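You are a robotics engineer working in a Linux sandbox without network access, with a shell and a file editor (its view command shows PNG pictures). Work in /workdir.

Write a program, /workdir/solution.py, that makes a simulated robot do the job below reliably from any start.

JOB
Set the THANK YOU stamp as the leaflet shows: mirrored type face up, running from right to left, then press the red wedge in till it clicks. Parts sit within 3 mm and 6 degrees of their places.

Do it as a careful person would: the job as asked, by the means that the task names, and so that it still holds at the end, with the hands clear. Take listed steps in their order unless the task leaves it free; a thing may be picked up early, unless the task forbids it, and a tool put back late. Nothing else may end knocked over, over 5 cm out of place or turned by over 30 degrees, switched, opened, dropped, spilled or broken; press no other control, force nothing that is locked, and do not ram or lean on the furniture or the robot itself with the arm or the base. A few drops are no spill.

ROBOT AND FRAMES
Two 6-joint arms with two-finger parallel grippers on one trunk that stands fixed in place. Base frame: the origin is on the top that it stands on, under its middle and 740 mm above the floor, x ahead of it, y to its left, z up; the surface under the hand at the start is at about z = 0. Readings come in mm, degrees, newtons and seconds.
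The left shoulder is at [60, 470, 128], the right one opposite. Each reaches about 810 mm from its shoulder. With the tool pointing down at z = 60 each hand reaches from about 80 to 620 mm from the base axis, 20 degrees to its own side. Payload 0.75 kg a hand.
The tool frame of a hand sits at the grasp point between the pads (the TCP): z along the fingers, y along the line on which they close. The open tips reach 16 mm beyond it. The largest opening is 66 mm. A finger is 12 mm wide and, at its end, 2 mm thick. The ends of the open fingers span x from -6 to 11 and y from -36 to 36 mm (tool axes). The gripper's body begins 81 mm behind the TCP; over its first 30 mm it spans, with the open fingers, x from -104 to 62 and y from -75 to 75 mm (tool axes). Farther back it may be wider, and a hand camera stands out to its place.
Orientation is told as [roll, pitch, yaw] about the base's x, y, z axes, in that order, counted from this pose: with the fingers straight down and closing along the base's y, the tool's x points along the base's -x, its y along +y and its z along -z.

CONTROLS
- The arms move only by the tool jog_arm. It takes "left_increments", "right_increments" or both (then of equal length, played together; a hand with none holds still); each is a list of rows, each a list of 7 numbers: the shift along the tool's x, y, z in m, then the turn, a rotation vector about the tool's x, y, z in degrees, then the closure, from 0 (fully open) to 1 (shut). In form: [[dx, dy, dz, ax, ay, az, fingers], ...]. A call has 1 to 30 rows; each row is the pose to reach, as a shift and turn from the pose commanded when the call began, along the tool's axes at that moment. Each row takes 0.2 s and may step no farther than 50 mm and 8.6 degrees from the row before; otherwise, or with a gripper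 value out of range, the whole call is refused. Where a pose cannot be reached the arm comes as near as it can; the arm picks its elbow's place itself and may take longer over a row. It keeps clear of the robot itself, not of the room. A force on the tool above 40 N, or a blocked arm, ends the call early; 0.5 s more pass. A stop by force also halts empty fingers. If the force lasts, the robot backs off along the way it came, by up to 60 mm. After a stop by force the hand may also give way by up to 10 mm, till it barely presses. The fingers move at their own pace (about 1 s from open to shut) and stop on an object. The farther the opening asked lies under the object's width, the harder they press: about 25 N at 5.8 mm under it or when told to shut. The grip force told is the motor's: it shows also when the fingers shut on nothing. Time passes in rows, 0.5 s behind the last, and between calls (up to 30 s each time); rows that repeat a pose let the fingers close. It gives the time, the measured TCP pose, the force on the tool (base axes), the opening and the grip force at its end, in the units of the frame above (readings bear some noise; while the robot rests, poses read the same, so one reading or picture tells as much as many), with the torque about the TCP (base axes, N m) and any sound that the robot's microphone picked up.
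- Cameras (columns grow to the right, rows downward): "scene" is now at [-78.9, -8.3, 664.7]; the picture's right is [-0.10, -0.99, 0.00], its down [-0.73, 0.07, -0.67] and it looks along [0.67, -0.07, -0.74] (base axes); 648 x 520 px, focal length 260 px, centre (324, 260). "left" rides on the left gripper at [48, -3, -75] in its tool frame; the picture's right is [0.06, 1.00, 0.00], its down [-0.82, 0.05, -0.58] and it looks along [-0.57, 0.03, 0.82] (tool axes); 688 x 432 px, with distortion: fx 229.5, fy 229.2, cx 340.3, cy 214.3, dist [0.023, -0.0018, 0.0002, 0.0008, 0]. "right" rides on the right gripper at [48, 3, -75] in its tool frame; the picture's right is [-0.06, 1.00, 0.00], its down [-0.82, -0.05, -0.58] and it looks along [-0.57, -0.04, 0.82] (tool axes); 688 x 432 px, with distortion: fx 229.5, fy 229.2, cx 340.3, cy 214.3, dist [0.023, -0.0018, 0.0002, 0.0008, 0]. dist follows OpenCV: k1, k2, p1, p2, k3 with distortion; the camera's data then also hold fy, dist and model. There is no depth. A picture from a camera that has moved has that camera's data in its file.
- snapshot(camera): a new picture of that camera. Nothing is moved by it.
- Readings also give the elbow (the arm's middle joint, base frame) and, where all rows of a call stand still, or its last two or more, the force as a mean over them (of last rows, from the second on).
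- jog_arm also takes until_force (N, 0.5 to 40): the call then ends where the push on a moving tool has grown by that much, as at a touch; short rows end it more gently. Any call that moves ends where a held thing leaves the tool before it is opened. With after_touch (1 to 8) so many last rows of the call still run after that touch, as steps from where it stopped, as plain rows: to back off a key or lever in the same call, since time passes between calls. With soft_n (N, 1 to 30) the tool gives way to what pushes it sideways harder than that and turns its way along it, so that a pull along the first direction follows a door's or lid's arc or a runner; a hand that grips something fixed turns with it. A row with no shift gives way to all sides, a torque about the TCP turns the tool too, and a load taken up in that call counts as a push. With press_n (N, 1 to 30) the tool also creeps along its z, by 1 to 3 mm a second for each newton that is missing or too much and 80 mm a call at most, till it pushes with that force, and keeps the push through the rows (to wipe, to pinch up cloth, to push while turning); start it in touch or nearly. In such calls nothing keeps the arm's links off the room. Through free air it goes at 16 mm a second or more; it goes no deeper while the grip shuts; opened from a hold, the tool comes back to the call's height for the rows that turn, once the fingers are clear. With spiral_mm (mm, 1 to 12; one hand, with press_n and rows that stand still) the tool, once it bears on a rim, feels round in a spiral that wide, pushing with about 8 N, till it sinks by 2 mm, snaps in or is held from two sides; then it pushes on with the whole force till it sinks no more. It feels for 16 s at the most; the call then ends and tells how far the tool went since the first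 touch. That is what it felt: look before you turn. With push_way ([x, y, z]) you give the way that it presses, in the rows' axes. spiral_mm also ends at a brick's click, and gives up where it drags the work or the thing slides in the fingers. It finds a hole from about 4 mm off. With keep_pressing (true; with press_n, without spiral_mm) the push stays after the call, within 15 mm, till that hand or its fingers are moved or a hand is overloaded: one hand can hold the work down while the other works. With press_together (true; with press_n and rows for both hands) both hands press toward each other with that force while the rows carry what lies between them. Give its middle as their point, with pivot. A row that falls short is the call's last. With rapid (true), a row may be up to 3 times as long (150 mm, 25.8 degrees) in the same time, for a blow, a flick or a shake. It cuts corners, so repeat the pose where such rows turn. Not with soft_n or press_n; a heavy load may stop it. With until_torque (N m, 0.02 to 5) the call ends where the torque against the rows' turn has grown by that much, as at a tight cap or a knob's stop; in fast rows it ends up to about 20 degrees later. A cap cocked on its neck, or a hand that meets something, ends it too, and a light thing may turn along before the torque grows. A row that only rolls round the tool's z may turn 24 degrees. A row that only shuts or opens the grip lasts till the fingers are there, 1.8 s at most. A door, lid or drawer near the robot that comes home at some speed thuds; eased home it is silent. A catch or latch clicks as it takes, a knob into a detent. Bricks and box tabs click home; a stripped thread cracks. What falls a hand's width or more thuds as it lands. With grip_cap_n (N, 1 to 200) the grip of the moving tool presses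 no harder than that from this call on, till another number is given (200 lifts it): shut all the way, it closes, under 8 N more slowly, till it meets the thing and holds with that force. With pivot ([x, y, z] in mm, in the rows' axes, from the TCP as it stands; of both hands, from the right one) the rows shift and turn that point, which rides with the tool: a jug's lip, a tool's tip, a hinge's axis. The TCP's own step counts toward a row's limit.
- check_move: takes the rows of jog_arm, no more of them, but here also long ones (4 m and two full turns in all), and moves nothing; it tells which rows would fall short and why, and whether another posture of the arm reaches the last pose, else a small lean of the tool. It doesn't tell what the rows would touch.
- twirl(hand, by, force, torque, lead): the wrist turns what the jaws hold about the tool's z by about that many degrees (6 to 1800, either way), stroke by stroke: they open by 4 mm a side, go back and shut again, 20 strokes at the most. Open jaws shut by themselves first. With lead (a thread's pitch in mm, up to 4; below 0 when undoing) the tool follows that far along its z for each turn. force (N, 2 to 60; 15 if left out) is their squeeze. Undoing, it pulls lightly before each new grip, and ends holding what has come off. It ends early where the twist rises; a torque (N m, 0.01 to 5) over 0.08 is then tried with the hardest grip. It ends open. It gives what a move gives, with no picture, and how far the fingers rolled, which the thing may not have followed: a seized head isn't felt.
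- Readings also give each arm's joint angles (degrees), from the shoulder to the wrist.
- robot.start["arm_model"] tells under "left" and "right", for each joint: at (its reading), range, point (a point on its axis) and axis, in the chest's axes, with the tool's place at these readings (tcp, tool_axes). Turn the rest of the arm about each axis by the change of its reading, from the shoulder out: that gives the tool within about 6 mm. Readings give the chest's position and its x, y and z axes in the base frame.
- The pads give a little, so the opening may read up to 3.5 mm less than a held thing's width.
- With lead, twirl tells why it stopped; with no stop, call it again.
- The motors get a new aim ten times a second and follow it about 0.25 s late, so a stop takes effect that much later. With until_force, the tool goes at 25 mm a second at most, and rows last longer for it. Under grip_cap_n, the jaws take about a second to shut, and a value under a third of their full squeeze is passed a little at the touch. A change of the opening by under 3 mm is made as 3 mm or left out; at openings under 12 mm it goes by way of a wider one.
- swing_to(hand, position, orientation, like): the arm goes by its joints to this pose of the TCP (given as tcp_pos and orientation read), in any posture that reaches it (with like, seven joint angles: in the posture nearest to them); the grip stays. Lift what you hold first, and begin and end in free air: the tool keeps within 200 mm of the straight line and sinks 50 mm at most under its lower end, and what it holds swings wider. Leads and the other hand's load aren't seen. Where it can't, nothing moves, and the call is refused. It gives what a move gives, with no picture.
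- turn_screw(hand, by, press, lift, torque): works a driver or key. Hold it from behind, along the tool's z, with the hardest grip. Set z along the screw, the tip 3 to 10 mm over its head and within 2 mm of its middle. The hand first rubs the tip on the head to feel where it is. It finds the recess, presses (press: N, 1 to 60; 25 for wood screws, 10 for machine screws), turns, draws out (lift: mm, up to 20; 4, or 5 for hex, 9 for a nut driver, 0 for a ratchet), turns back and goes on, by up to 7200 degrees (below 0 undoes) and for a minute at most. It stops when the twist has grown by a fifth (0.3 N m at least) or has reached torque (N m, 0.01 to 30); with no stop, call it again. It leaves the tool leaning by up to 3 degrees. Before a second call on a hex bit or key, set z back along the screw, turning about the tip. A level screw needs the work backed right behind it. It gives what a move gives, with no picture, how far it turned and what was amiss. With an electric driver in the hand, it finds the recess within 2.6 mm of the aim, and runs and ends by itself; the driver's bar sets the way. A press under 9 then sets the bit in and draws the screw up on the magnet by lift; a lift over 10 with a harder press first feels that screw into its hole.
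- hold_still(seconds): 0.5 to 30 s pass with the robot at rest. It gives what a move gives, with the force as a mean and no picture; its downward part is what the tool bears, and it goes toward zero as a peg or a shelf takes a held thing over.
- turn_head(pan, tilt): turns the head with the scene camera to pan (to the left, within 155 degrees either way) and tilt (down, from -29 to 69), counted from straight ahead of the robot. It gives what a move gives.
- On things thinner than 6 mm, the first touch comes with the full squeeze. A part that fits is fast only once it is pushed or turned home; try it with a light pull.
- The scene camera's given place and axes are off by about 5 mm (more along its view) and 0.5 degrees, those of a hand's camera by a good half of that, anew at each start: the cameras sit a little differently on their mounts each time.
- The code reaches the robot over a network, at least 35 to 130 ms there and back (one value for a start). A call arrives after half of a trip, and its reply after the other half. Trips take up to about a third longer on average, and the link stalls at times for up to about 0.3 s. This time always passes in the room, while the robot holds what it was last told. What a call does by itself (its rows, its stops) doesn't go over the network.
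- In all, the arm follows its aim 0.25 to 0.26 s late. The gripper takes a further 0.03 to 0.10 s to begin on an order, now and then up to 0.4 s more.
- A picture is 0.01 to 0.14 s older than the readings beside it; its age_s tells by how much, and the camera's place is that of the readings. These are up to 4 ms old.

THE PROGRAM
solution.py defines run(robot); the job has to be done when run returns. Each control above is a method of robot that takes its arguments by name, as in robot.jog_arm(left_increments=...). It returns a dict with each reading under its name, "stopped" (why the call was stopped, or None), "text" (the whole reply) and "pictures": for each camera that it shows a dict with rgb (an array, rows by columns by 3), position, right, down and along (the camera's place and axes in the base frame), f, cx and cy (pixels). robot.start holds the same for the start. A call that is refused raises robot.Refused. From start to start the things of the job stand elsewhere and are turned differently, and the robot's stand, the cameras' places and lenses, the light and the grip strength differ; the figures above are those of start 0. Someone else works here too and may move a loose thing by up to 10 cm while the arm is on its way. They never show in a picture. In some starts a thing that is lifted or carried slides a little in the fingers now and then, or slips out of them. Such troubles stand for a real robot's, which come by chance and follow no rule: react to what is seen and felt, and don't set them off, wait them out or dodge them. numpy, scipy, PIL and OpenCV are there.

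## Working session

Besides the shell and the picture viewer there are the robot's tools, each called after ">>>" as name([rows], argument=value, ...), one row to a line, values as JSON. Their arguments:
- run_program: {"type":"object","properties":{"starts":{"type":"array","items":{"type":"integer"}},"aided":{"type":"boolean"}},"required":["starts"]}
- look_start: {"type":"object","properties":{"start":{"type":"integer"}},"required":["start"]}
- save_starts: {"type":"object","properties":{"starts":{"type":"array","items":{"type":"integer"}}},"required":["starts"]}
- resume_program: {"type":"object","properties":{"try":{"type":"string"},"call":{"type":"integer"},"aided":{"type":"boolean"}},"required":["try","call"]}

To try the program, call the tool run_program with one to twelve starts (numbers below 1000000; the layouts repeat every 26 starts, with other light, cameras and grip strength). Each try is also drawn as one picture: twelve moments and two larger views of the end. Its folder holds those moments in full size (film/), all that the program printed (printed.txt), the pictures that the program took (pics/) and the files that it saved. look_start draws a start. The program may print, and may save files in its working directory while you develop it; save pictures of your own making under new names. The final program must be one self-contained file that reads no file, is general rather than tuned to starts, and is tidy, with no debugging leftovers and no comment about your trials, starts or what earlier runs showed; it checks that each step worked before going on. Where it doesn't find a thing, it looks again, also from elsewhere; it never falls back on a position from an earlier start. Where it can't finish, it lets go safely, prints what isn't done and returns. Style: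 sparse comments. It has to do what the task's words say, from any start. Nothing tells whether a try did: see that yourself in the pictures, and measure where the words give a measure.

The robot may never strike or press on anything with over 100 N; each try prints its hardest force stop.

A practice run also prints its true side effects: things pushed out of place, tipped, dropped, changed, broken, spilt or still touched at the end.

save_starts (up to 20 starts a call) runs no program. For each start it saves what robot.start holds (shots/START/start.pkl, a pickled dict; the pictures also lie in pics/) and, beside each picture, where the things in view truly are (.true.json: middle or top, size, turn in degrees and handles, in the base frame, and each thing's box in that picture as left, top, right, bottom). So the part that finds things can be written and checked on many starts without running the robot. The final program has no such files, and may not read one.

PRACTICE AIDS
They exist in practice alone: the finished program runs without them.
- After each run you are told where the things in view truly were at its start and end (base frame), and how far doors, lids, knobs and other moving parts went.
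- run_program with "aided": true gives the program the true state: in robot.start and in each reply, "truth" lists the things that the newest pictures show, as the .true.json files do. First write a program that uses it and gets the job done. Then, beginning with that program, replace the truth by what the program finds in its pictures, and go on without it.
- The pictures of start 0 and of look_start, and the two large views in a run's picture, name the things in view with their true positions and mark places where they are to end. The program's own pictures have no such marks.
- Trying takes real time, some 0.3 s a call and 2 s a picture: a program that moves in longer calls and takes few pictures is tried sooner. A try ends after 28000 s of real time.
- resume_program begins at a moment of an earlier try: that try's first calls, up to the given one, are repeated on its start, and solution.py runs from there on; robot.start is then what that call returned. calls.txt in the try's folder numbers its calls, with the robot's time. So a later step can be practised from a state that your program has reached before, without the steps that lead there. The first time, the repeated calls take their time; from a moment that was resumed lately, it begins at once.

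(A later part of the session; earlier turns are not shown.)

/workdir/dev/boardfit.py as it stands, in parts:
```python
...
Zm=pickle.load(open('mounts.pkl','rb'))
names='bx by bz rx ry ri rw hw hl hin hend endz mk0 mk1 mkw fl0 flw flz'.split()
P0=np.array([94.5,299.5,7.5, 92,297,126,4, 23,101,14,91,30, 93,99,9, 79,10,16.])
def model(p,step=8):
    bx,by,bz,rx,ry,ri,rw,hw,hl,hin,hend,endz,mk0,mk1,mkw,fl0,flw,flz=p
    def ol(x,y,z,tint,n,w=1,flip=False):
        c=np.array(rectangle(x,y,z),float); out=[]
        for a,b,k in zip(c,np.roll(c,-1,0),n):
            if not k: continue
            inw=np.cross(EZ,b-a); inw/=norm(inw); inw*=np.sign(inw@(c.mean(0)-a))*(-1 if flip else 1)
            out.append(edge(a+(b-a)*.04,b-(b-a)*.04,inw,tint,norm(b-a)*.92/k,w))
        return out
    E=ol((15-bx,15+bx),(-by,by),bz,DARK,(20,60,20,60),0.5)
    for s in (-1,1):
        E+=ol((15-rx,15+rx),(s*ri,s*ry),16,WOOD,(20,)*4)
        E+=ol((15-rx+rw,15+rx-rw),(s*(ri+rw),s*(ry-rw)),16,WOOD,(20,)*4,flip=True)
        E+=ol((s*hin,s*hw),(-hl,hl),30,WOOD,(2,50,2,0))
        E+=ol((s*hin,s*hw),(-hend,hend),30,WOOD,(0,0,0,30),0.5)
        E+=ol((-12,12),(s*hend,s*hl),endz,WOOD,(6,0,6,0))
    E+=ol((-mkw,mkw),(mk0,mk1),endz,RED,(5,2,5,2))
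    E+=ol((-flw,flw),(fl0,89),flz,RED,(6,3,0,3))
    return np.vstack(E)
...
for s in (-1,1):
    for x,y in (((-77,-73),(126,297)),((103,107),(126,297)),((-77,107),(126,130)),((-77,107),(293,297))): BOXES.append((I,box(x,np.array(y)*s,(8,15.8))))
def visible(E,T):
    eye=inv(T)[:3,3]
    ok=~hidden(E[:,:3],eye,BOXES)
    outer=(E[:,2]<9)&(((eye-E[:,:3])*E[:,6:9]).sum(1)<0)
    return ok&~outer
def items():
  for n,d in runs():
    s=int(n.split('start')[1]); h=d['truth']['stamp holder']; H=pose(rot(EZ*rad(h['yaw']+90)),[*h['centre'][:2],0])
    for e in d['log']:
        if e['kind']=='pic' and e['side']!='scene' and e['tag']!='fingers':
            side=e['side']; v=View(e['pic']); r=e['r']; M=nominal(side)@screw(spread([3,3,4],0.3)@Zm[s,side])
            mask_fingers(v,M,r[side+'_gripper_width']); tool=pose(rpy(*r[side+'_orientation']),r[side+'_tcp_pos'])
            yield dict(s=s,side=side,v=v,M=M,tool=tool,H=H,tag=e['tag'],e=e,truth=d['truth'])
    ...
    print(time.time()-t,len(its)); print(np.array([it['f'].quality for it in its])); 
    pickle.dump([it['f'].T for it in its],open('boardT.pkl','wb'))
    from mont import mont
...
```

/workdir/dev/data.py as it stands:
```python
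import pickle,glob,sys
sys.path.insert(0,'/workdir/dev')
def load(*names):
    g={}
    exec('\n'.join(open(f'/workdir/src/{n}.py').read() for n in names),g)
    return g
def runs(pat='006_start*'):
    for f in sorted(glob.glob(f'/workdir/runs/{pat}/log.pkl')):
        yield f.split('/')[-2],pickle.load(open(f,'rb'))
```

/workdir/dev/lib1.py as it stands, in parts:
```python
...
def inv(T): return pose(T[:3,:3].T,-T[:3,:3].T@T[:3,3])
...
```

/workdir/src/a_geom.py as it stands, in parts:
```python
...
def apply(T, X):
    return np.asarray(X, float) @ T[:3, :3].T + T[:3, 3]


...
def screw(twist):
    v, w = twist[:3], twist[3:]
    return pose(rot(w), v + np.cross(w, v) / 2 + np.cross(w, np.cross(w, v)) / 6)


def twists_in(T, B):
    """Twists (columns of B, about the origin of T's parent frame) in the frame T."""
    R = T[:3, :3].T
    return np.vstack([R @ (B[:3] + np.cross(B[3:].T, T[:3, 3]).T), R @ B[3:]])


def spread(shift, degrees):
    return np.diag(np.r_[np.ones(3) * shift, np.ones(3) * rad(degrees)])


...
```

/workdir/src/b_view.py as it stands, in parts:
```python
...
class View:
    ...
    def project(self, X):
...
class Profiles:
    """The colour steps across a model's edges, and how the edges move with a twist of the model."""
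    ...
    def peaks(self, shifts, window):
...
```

View /workdir/dev/a.png

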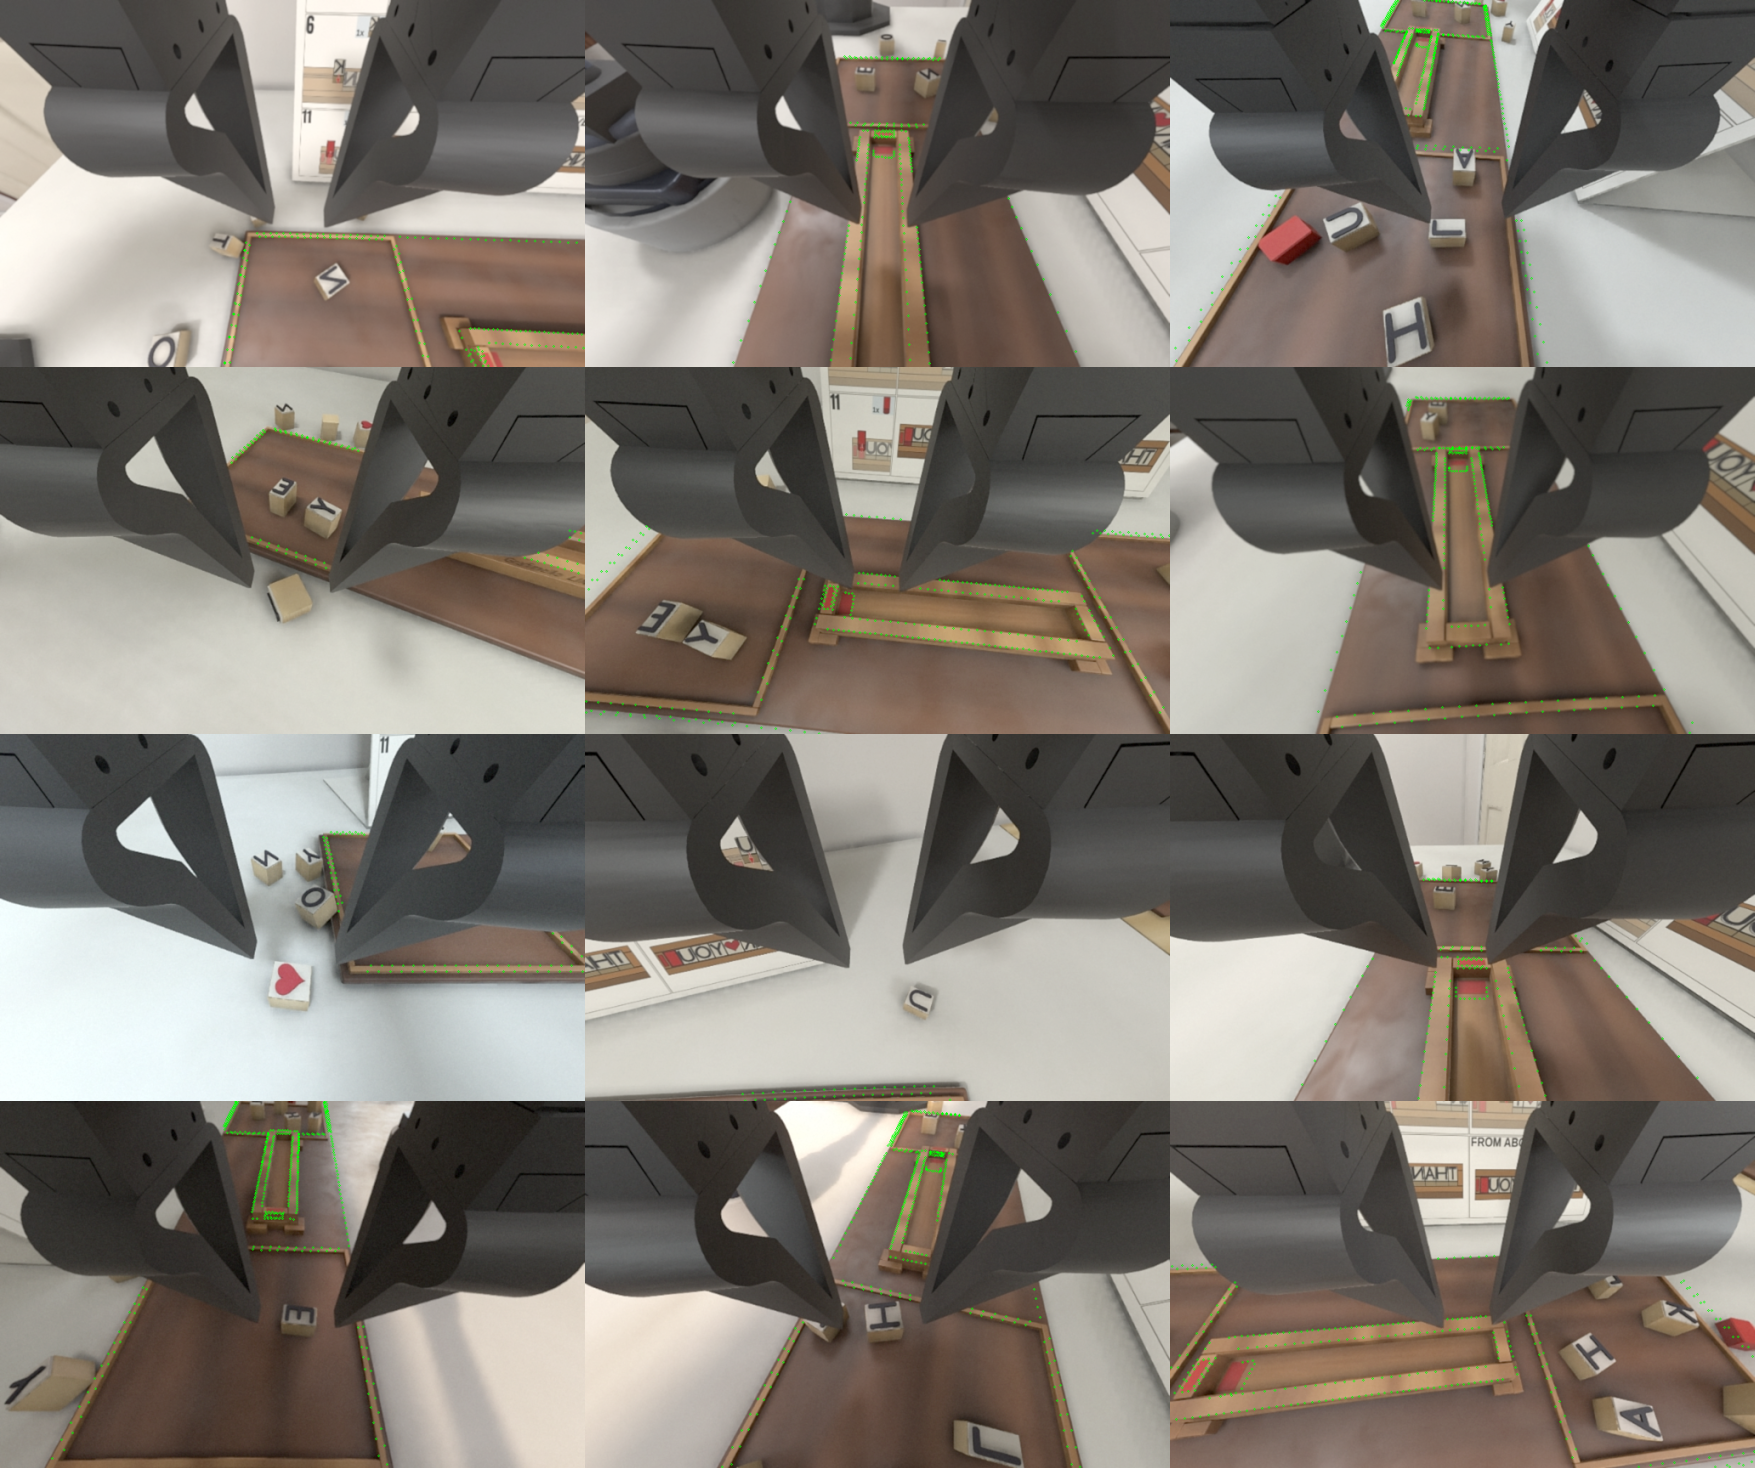

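```bash
cd /workdir/dev; cat > boardba.py <<'E'
from boardfit import *
import scipy.sparse as sp
its=[it for it in items()]
p=P0.copy(); p[5]=130
fixed=[names.index(n) for n in ('hw',)]
for rnd in range(6):
    E=model(p); obs=[]
    for it in its:
        T0=inv(it['tool']@it['M'])@it['H']; B=twists_in(inv(it['tool'])@it['H'],spread(5,2.2))
        if rnd in(0,1,2): it['T']=Fit(it['v'],lambda T:E[visible(E,T)],T0,B,40).T
        vis=np.nonzero(visible(E,it['T'])&(apply(it['T'],E[:,:3])[:,2]<330))[0]
        E2=np.c_[E,np.arange(len(E))]
        pr=Profiles(it['v'],E2[vis],it['T'],8)
        if pr.count<100: continue
        wh,st=pr.peaks(np.zeros(pr.count),3 if rnd<3 else 1.5)
        obs.append((it,pr.edges[:,13].astype(int),pr.uv+pr.normal*wh[:,None],pr.normal,st))
    n=len(p)
    def res(x):
        pp=x[:n]; P=model(pp)[:,:3]; r=[(pp-P0)*np.array([30 if i in fixed else .2 for i in range(n)]),x[n:]*.01]
        for (it,idx,uv,nn,st),z in zip(obs,x[n:].reshape(-1,6)):
            r.append(((it['v'].project(apply(screw(z*[1,1,1,.01,.01,.01])@it['T'],P[idx]))-uv)*nn).sum(1)*st)
        return np.concatenate(r)
    x0=np.r_[p,np.zeros(6*len(obs))]
    M=sp.lil_matrix((len(res(x0)),len(x0))); o=len(x0)
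    for i in range(o): M[i,i]=1
    for j,ob in enumerate(obs):
        k=len(ob[1]); M[o:o+k,:n]=1; M[o:o+k,n+6*j:n+6*j+6]=1; o+=k
    r=least_squares(res,x0,loss='cauchy',f_scale=0.7,jac_sparsity=M,max_nfev=12,x_scale='jac')
    p=r.x[:n]; print(dict(zip(names,p.round(2).tolist())),np.median(np.abs(r.fun[len(x0):])))
    for ob,z in zip(obs,r.x[n:].reshape(-1,6)): ob[0]['T']=screw(z*[1,1,1,.01,.01,.01])@ob[0]['T']
pickle.dump((p,[it['T'] for it in its]),open('boardT.pkl','wb'))
E
time python3 boardba.py
```

```text
{'bx': 94.78, 'by': 302.41, 'bz': 7.32, 'rx': 91.76, 'ry': 296.92, 'ri': 129.87, 'rw': 3.95, 'hw': 23.22, 'hl': 101.08, 'hin': 13.34, 'hend': 91.86, 'endz': 30.87, 'mk0': 93.95, 'mk1': 98.86, 'mkw': 9.05, 'fl0': 79.67, 'flw': 12.14, 'flz': 20.83} 0.30364401463233187
{'bx': 95.04, 'by': 302.8, 'bz': 7.27, 'rx': 91.59, 'ry': 296.81, 'ri': 129.75, 'rw': 3.95, 'hw': 23.32, 'hl': 101.14, 'hin': 13.33, 'hend': 92.07, 'endz': 31.63, 'mk0': 94.15, 'mk1': 99.1, 'mkw': 9.02, 'fl0': 79.85, 'flw': 13.55, 'flz': 21.78} 0.27981040502912125
{'bx': 95.04, 'by': 302.8, 'bz': 7.27, 'rx': 91.59, 'ry': 296.81, 'ri': 129.75, 'rw': 3.95, 'hw': 23.32, 'hl': 101.14, 'hin': 13.33, 'hend': 92.07, 'endz': 31.63, 'mk0': 94.15, 'mk1': 99.1, 'mkw': 9.02, 'fl0': 79.85, 'flw': 13.55, 'flz': 21.78} 0.2571086535774441
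{'bx': 95.04, 'by': 302.8, 'bz': 7.27, 'rx': 91.59, 'ry': 296.81, 'ri': 129.75, 'rw': 3.95, 'hw': 23.32, 'hl': 101.14, 'hin': 13.33, 'hend': 92.07, 'endz': 31.63, 'mk0': 94.15, 'mk1': 99.1, 'mkw': 9.02, 'fl0': 79.85, 'flw': 13.55, 'flz': 21.78} 0.23775175731065334
{'bx': 95.04, 'by': 302.8, 'bz': 7.27, 'rx': 91.59, 'ry': 296.81, 'ri': 129.75, 'rw': 3.95, 'hw': 23.32, 'hl': 101.14, 'hin': 13.33, 'hend': 92.07, 'endz': 31.63, 'mk0': 94.15, 'mk1': 99.1, 'mkw': 9.02, 'fl0': 79.85, 'flw': 13.55, 'flz': 21.78} 0.23775175731065334
{'bx': 95.04, 'by': 302.8, 'bz': 7.27, 'rx': 91.59, 'ry': 296.81, 'ri': 129.75, 'rw': 3.95, 'hw': 23.32, 'hl': 101.14, 'hin': 13.33, 'hend': 92.07, 'endz': 31.63, 'mk0': 94.15, 'mk1': 99.1, 'mkw': 9.02, 'fl0': 79.85, 'flw': 13.55, 'flz': 21.78} 0.23775175731065334
real	0m30.822s
user	0m46.895s
sys	0m1.048s
```

```bash
cd /workdir/dev; cat > boardba.py <<'E'
from boardfit import *
its=[it for it in items()]
p=np.array([95,300,7.3,92,297,130,4,23,101,13.5,91,30,93,99,9,79,10,18.]); P1=p.copy()
sig=np.ones(len(p))*3; sig[names.index('by')]=.01; sig[names.index('bx')]=.01
for rnd in range(8):
    E=model(p); n=len(p); A=np.diag(1/sig**2); b=(P1-p)/sig**2; back=[]; allr=[]
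    dP=np.array([(model(p+1e-3*e)[:,:3]-E[:,:3])/1e-3 for e in np.eye(n)])
    for it in its:
        T0=inv(it['tool']@it['M'])@it['H']; B=twists_in(inv(it['tool'])@it['H'],spread(5,2.2))
        if rnd in(0,1,2): it['T']=Fit(it['v'],lambda T:E[visible(E,T)],T0,B,40).T
        vis=np.nonzero(visible(E,it['T'])&(apply(it['T'],E[:,:3])[:,2]<330))[0]
        pr=Profiles(it['v'],np.c_[E,np.arange(len(E))][vis],it['T'],8)
        if pr.count<100: continue
        wh,st=pr.peaks(np.zeros(pr.count),3 if rnd<3 else 1.5); idx=pr.edges[:,13].astype(int)
        w=st/(1+(wh/(2 if rnd<3 else .8))**2)**2; Jp=np.einsum('kij,ij->ik',dP[:,idx],pr.jacobian[:,:3]); Jc=pr.jacobian
        Hc=Jc.T@(Jc*w[:,None])+np.diag([.01]*3+[10]*3); Hx=Jc.T@(Jp*w[:,None]); gc=Jc.T@(w*wh)
        A+=Jp.T@(Jp*w[:,None])-Hx.T@np.linalg.solve(Hc,Hx); b+=Jp.T@(w*wh)-Hx.T@np.linalg.solve(Hc,gc); back.append((it,Hc,Hx,gc)); allr.append(np.c_[idx,wh,st,wh/norm(Jc[:,:3],axis=1)])
    d=np.linalg.solve(A,b); p=p+d
    for it,Hc,Hx,gc in back: it['T']=it['T']@screw(np.linalg.solve(Hc,gc-Hx@d))
    allr=np.vstack(allr); print(dict(zip(names,p.round(2).tolist())),np.median(np.abs(allr[:,1])))
pickle.dump((p,[it['T'] for it in its]),open('boardT.pkl','wb'))
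seg=np.r_[0,np.cumsum(np.abs(np.diff(E[:,3:12],axis=0)).sum(1)>1e-6)]
for s in range(seg.max()+1):
    m=seg[allr[:,0].astype(int)]==s; g=m&(allr[:,2]>.4)
    if g.sum()>5: print(E[seg==s,:3].mean(0),E[seg==s][0,6:9],m.sum(),'str %.2f'%allr[m,2].mean(),np.percentile(allr[g,1],[15,50,85]))
E
time python3 boardba.py
```

```text
{'bx': 95.0, 'by': 300.0, 'bz': 7.01, 'rx': 90.97, 'ry': 294.79, 'ri': 129.62, 'rw': 3.91, 'hw': 23.22, 'hl': 101.0, 'hin': 13.35, 'hend': 91.52, 'endz': 31.07, 'mk0': 93.66, 'mk1': 98.81, 'mkw': 9.0, 'fl0': 79.58, 'flw': 9.88, 'flz': 20.13} 0.4811895570561706
{'bx': 95.01, 'by': 300.0, 'bz': 7.6, 'rx': 90.4, 'ry': 294.2, 'ri': 129.68, 'rw': 3.89, 'hw': 23.39, 'hl': 101.19, 'hin': 13.38, 'hend': 92.04, 'endz': 32.07, 'mk0': 94.17, 'mk1': 99.13, 'mkw': 9.0, 'fl0': 80.0, 'flw': 9.71, 'flz': 21.76} 0.3615575670388962
{'bx': 95.01, 'by': 300.0, 'bz': 8.74, 'rx': 90.13, 'ry': 294.33, 'ri': 129.66, 'rw': 3.91, 'hw': 23.6, 'hl': 100.94, 'hin': 13.49, 'hend': 91.93, 'endz': 33.03, 'mk0': 94.05, 'mk1': 98.97, 'mkw': 8.99, 'fl0': 79.84, 'flw': 9.42, 'flz': 23.0} 0.3033443886340773
{'bx': 95.01, 'by': 300.0, 'bz': 9.37, 'rx': 90.17, 'ry': 294.56, 'ri': 129.76, 'rw': 3.92, 'hw': 23.72, 'hl': 100.87, 'hin': 13.64, 'hend': 91.9, 'endz': 33.39, 'mk0': 94.01, 'mk1': 98.95, 'mkw': 8.98, 'fl0': 79.79, 'flw': 9.04, 'flz': 23.49} 0.27101245832425724
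{'bx': 95.01, 'by': 300.0, 'bz': 9.59, 'rx': 90.15, 'ry': 294.59, 'ri': 129.77, 'rw': 3.93, 'hw': 23.76, 'hl': 100.83, 'hin': 13.7, 'hend': 91.86, 'endz': 33.55, 'mk0': 93.98, 'mk1': 98.92, 'mkw': 8.97, 'fl0': 79.76, 'flw': 8.86, 'flz': 23.66} 0.2363735984103496
{'bx': 95.01, 'by': 300.0, 'bz': 9.75, 'rx': 90.15, 'ry': 294.64, 'ri': 129.82, 'rw': 3.94, 'hw': 23.79, 'hl': 100.84, 'hin': 13.73, 'hend': 91.88, 'endz': 33.63, 'mk0': 93.99, 'mk1': 98.93, 'mkw': 8.97, 'fl0': 79.77, 'flw': 8.78, 'flz': 23.73} 0.21784471261850907
{'bx': 95.01, 'by': 300.0, 'bz': 9.88, 'rx': 90.15, 'ry': 294.7, 'ri': 129.88, 'rw': 3.94, 'hw': 23.82, 'hl': 100.88, 'hin': 13.75, 'hend': 91.91, 'endz': 33.67, 'mk0': 94.03, 'mk1': 98.96, 'mkw': 8.97, 'fl0': 79.8, 'flw': 8.76, 'flz': 23.77} 0.21384015229195028
{'bx': 95.01, 'by': 300.0, 'bz': 9.99, 'rx': 90.15, 'ry': 294.76, 'ri': 129.93, 'rw': 3.94, 'hw': 23.84, 'hl': 100.91, 'hin': 13.76, 'hend': 91.95, 'endz': 33.7, 'mk0': 94.06, 'mk1': 98.99, 'mkw': 8.97, 'fl0': 79.83, 'flw': 8.75, 'flz': 23.79} 0.21045097360282056
[  15.   -300.      9.88] [0. 1. 0.] 265 str 0.89 [-2.08  0.04  0.35]
[110.01  -0.     9.88] [-1.  0.  0.] 1489 str 0.93 [-0.28 -0.03  0.13]
[ 15.   300.     9.88] [ 0. -1.  0.] 179 str 0.86 [-1.5   0.    0.38]
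[-80.01   0.     9.88] [ 1.  0. -0.] 1487 str 0.94 [-0.32 -0.04  0.15]
[  15.   -129.88   16.  ] [-0. -1. -0.] 831 str 0.87 [-0.44 -0.08  0.31]
[ 105.15 -212.29   16.  ] [-1. -0.  0.] 453 str 0.49 [0.02 0.17 1.18]
[  15.  -294.7   16. ] [-0.  1. -0.] 517 str 0.70 [-0.51 -0.02  3.93]
[ -75.15 -212.29   16.  ] [ 1. -0. -0.] 401 str 0.69 [-0.3   0.22  0.66]
[  15.   -133.82   16.  ] [0. 1. 0.] 836 str 0.85 [-0.36 -0.04  0.3 ]
[ 101.21 -212.29   16.  ] [ 1.  0. -0.] 464 str 0.87 [-0.39 -0.04  0.34]
[  15.   -290.76   16.  ] [ 0. -1.  0.] 527 str 0.85 [-0.44 -0.03  0.37]
[ -71.21 -212.29   16.  ] [-1.  0.  0.] 409 str 0.90 [-0.15  0.06  0.37]
[ -18.78 -100.88   30.  ] [-0.  1. -0.] 100 str 0.69 [-4.27 -1.99  2.48]
[-23.82   0.    30.  ] [ 1. -0. -0.] 2628 str 0.86 [-0.19  0.03  0.31]
[-18.78 100.88  30.  ] [-0. -1. -0.] 115 str 0.74 [-4.37 -2.09  2.26]
[-13.75  -0.    30.  ] [-1. -0.  0.] 1872 str 0.90 [-0.42 -0.02  0.26]
[  0.   -91.91  33.67] [-0. -1. -0.] 346 str 0.90 [-0.28  0.01  0.32]
[   0.   -100.88   33.67] [-0.  1. -0.] 346 str 0.87 [-0.41 -0.07  0.28]
[ 15.   129.88  16.  ] [0. 1. 0.] 812 str 0.87 [-0.6  -0.13  0.19]
[105.15 212.29  16.  ] [-1.  0.  0.] 423 str 0.57 [-0.29  0.07  0.67]
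[ 15.  294.7  16. ] [ 0. -1.  0.] 458 str 0.55 [-0.26  0.07  4.05]
[-75.15 212.29  16.  ] [ 1.  0. -0.] 358 str 0.85 [-0.3   0.12  0.6 ]
[ 15.   133.82  16.  ] [-0. -1. -0.] 813 str 0.89 [-0.57 -0.11  0.16]
[101.21 212.29  16.  ] [ 1. -0. -0.] 434 str 0.87 [-0.49 -0.08  0.27]
[ 15.   290.76  16.  ] [-0.  1. -0.] 509 str 0.91 [-0.33  0.01  0.26]
[-71.21 212.29  16.  ] [-1. -0.  0.] 388 str 0.90 [-0.13  0.11  0.38]
[  18.78 -100.88   30.  ] [0. 1. 0.] 115 str 0.68 [-3.91  1.01  4.37]
[23.82  0.   30.  ] [-1.  0.  0.] 3003 str 0.90 [-0.25 -0.03  0.17]
[ 18.78 100.88  30.  ] [ 0. -1.  0.] 114 str 0.78 [-4.14 -1.71  3.6 ]
[13.75 -0.   30.  ] [ 1.  0. -0.] 2039 str 0.61 [-2.38 -0.38  0.23]
[ 0.   91.91 33.67] [0. 1. 0.] 372 str 0.87 [-0.5  -0.13  0.17]
[  0.   100.88  33.67] [ 0. -1.  0.] 372 str 0.85 [-0.42 -0.07  0.17]
[ 0.   94.03 33.67] [0. 1. 0.] 308 str 0.69 [-0.18  0.08  0.42]
[ 8.97 96.49 33.67] [-1.  0.  0.] 127 str 0.73 [-0.46  0.24  1.02]
[ 0.   98.96 33.67] [ 0. -1.  0.] 309 str 0.70 [-0.32  0.06  0.44]
[-8.97 96.49 33.67] [ 1.  0. -0.] 120 str 0.60 [-1.19 -0.35  0.21]
[ 0.   79.8  23.77] [0. 1. 0.] 371 str 0.67 [-0.27  0.01  0.25]
[ 8.76 84.4  23.77] [-1.  0.  0.] 183 str 0.51 [-1.29  0.03  0.81]
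[-8.76 84.4  23.77] [ 1.  0. -0.] 175 str 0.33 [-5.23 -2.54  0.1 ]
real	0m16.331s
user	0m28.357s
sys	0m1.038s
```

```bash
cd /workdir/dev; sed -i "s/names='bx by bz rx ry ri rw hw hl hin hend endz mk0 mk1 mkw fl0 flw flz'/names='bx by bz rx ry ri rw hw hl hin hend endz mk0 mk1 mkw fl0 flw flz rz'/; s/fl0,flw,flz=p/fl0,flw,flz,rz=p/; s/(s\*ri,s\*ry),16,/(s*ri,s*ry),rz,/; s/(s\*(ri+rw),s\*(ry-rw)),16,/(s*(ri+rw),s*(ry-rw)),rz,/; s/(((-77,-73),(126,297)),((103,107),(126,297)),((-77,107),(126,130)),((-77,107),(293,297)))/(((-75,-71),(130,295)),((101,105),(130,295)),((-75,105),(130,134)),((-75,105),(291,295)))/; s/(8,15.8)/(8,11.8)/" boardfit.py
sed -i "s/^p=np.array(.*P1=p.copy()/p=np.array([95,300,6.5,90,295,130,4,23,101,13.5,92,30,94,99,9,80,9,20.,12]); P1=p.copy()/; s/sig\[names.index('bx')\]=.01/sig[names.index('bx')]=1/" boardba.py; python3 boardba.py | sed -n '5,100p' | cut -c1-330
```

```text
{'bx': 94.73, 'by': 300.0, 'bz': 7.05, 'rx': 90.01, 'ry': 295.35, 'ri': 130.21, 'rw': 3.97, 'hw': 23.18, 'hl': 101.11, 'hin': 13.37, 'hend': 92.05, 'endz': 29.76, 'mk0': 94.18, 'mk1': 99.12, 'mkw': 9.03, 'fl0': 79.88, 'flw': 8.94, 'flz': 19.9, 'rz': 11.7} 0.1457524930334972
{'bx': 94.74, 'by': 300.0, 'bz': 7.05, 'rx': 90.02, 'ry': 295.35, 'ri': 130.2, 'rw': 3.97, 'hw': 23.18, 'hl': 101.11, 'hin': 13.38, 'hend': 92.05, 'endz': 29.76, 'mk0': 94.18, 'mk1': 99.12, 'mkw': 9.03, 'fl0': 79.88, 'flw': 8.93, 'flz': 19.91, 'rz': 11.7} 0.14254369516259865
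{'bx': 94.74, 'by': 300.0, 'bz': 7.05, 'rx': 90.02, 'ry': 295.35, 'ri': 130.2, 'rw': 3.97, 'hw': 23.18, 'hl': 101.11, 'hin': 13.39, 'hend': 92.05, 'endz': 29.76, 'mk0': 94.18, 'mk1': 99.12, 'mkw': 9.03, 'fl0': 79.88, 'flw': 8.93, 'flz': 19.92, 'rz': 11.7} 0.1420344234527891
{'bx': 94.74, 'by': 300.0, 'bz': 7.05, 'rx': 90.02, 'ry': 295.35, 'ri': 130.2, 'rw': 3.97, 'hw': 23.18, 'hl': 101.11, 'hin': 13.39, 'hend': 92.05, 'endz': 29.76, 'mk0': 94.18, 'mk1': 99.12, 'mkw': 9.03, 'fl0': 79.88, 'flw': 8.93, 'flz': 19.92, 'rz': 11.7} 0.14166480087140515
[  15.   -300.      7.05] [0. 1. 0.] 209 str 0.91 [-0.19  0.03  0.22]
[109.74   0.     7.05] [-1.  0.  0.] 1915 str 0.94 [-0.19 -0.    0.12]
[ 15.   300.     7.05] [ 0. -1.  0.] 146 str 0.92 [-0.17 -0.05  0.09]
[-79.74  -0.     7.05] [ 1.  0. -0.] 1518 str 0.93 [-0.12  0.01  0.15]
[  15.  -130.2   11.7] [-0. -1. -0.] 801 str 0.88 [-0.34 -0.01  0.23]
[ 105.02 -212.78   11.7 ] [-1. -0.  0.] 445 str 0.56 [-0.08  0.06  0.59]
[  15.   -295.35   11.7 ] [-0.  1. -0.] 511 str 0.70 [-0.51 -0.02  3.83]
[ -75.02 -212.78   11.7 ] [ 1. -0. -0.] 387 str 0.70 [-0.05  0.1   0.38]
[  15.   -134.17   11.7 ] [0. 1. 0.] 824 str 0.86 [-0.32 -0.03  0.17]
[ 101.05 -212.78   11.7 ] [ 1.  0. -0.] 458 str 0.85 [-0.3  -0.05  0.15]
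[  15.   -291.38   11.7 ] [ 0. -1.  0.] 521 str 0.88 [-0.29 -0.02  0.3 ]
[ -71.05 -212.78   11.7 ] [-1.  0.  0.] 410 str 0.91 [-0.06  0.11  0.24]
[ -18.28 -101.11   30.  ] [-0.  1. -0.] 98 str 0.85 [-0.33 -0.02  0.14]
[-23.18  -0.    30.  ] [ 1. -0. -0.] 2616 str 0.86 [-0.22  0.02  0.18]
[-18.28 101.11  30.  ] [-0. -1. -0.] 113 str 0.86 [-0.59 -0.23 -0.04]
[-13.39   0.    30.  ] [-1. -0.  0.] 1870 str 0.91 [-0.33 -0.01  0.2 ]
[  0.   -92.05  29.76] [-0. -1. -0.] 348 str 0.90 [-0.26  0.01  0.19]
[   0.   -101.11   29.76] [-0.  1. -0.] 347 str 0.87 [-0.27  0.03  0.26]
[ 15.  130.2  11.7] [0. 1. 0.] 782 str 0.89 [-0.45 -0.15  0.05]
[105.02 212.78  11.7 ] [-1.  0.  0.] 401 str 0.61 [-0.26  0.01  0.82]
[ 15.   295.35  11.7 ] [ 0. -1.  0.] 433 str 0.55 [-0.21  0.11  4.  ]
[-75.02 212.78  11.7 ] [ 1.  0. -0.] 327 str 0.86 [-0.14  0.08  0.46]
[ 15.   134.17  11.7 ] [-0. -1. -0.] 805 str 0.90 [-0.35 -0.11  0.06]
[101.05 212.78  11.7 ] [ 1. -0. -0.] 410 str 0.89 [-0.33 -0.07  0.09]
[ 15.   291.38  11.7 ] [-0.  1. -0.] 485 str 0.91 [-0.29  0.04  0.23]
[-71.05 212.78  11.7 ] [-1. -0.  0.] 359 str 0.90 [-0.03  0.18  0.35]
[  18.28 -101.11   30.  ] [0. 1. 0.] 117 str 0.83 [-0.28  0.01  0.22]
[23.18 -0.   30.  ] [-1.  0.  0.] 2983 str 0.90 [-0.17 -0.01  0.09]
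[ 18.28 101.11  30.  ] [ 0. -1.  0.] 115 str 0.88 [-0.46 -0.24 -0.05]
[13.39  0.   30.  ] [ 1.  0. -0.] 2023 str 0.61 [-2.36 -0.39  0.18]
[ 0.   92.05 29.76] [0. 1. 0.] 372 str 0.88 [-0.43 -0.1   0.12]
[  0.   101.11  29.76] [ 0. -1.  0.] 374 str 0.87 [-0.38 -0.02  0.23]
[ 0.   94.18 29.76] [0. 1. 0.] 309 str 0.69 [-0.21  0.07  0.39]
[ 9.03 96.65 29.76] [-1.  0.  0.] 126 str 0.78 [-0.22 -0.03  0.16]
[ 0.   99.12 29.76] [ 0. -1.  0.] 309 str 0.72 [-0.38  0.05  0.44]
[-9.03 96.65 29.76] [ 1.  0. -0.] 122 str 0.60 [-0.21  0.04  0.33]
[ 0.   79.88 19.92] [0. 1. 0.] 346 str 0.69 [-0.15  0.01  0.17]
[ 8.93 84.44 19.92] [-1.  0.  0.] 166 str 0.52 [-0.28 -0.03  0.16]
[-8.93 84.44 19.92] [ 1.  0. -0.] 157 str 0.34 [-2.88 -1.96  0.21]
```

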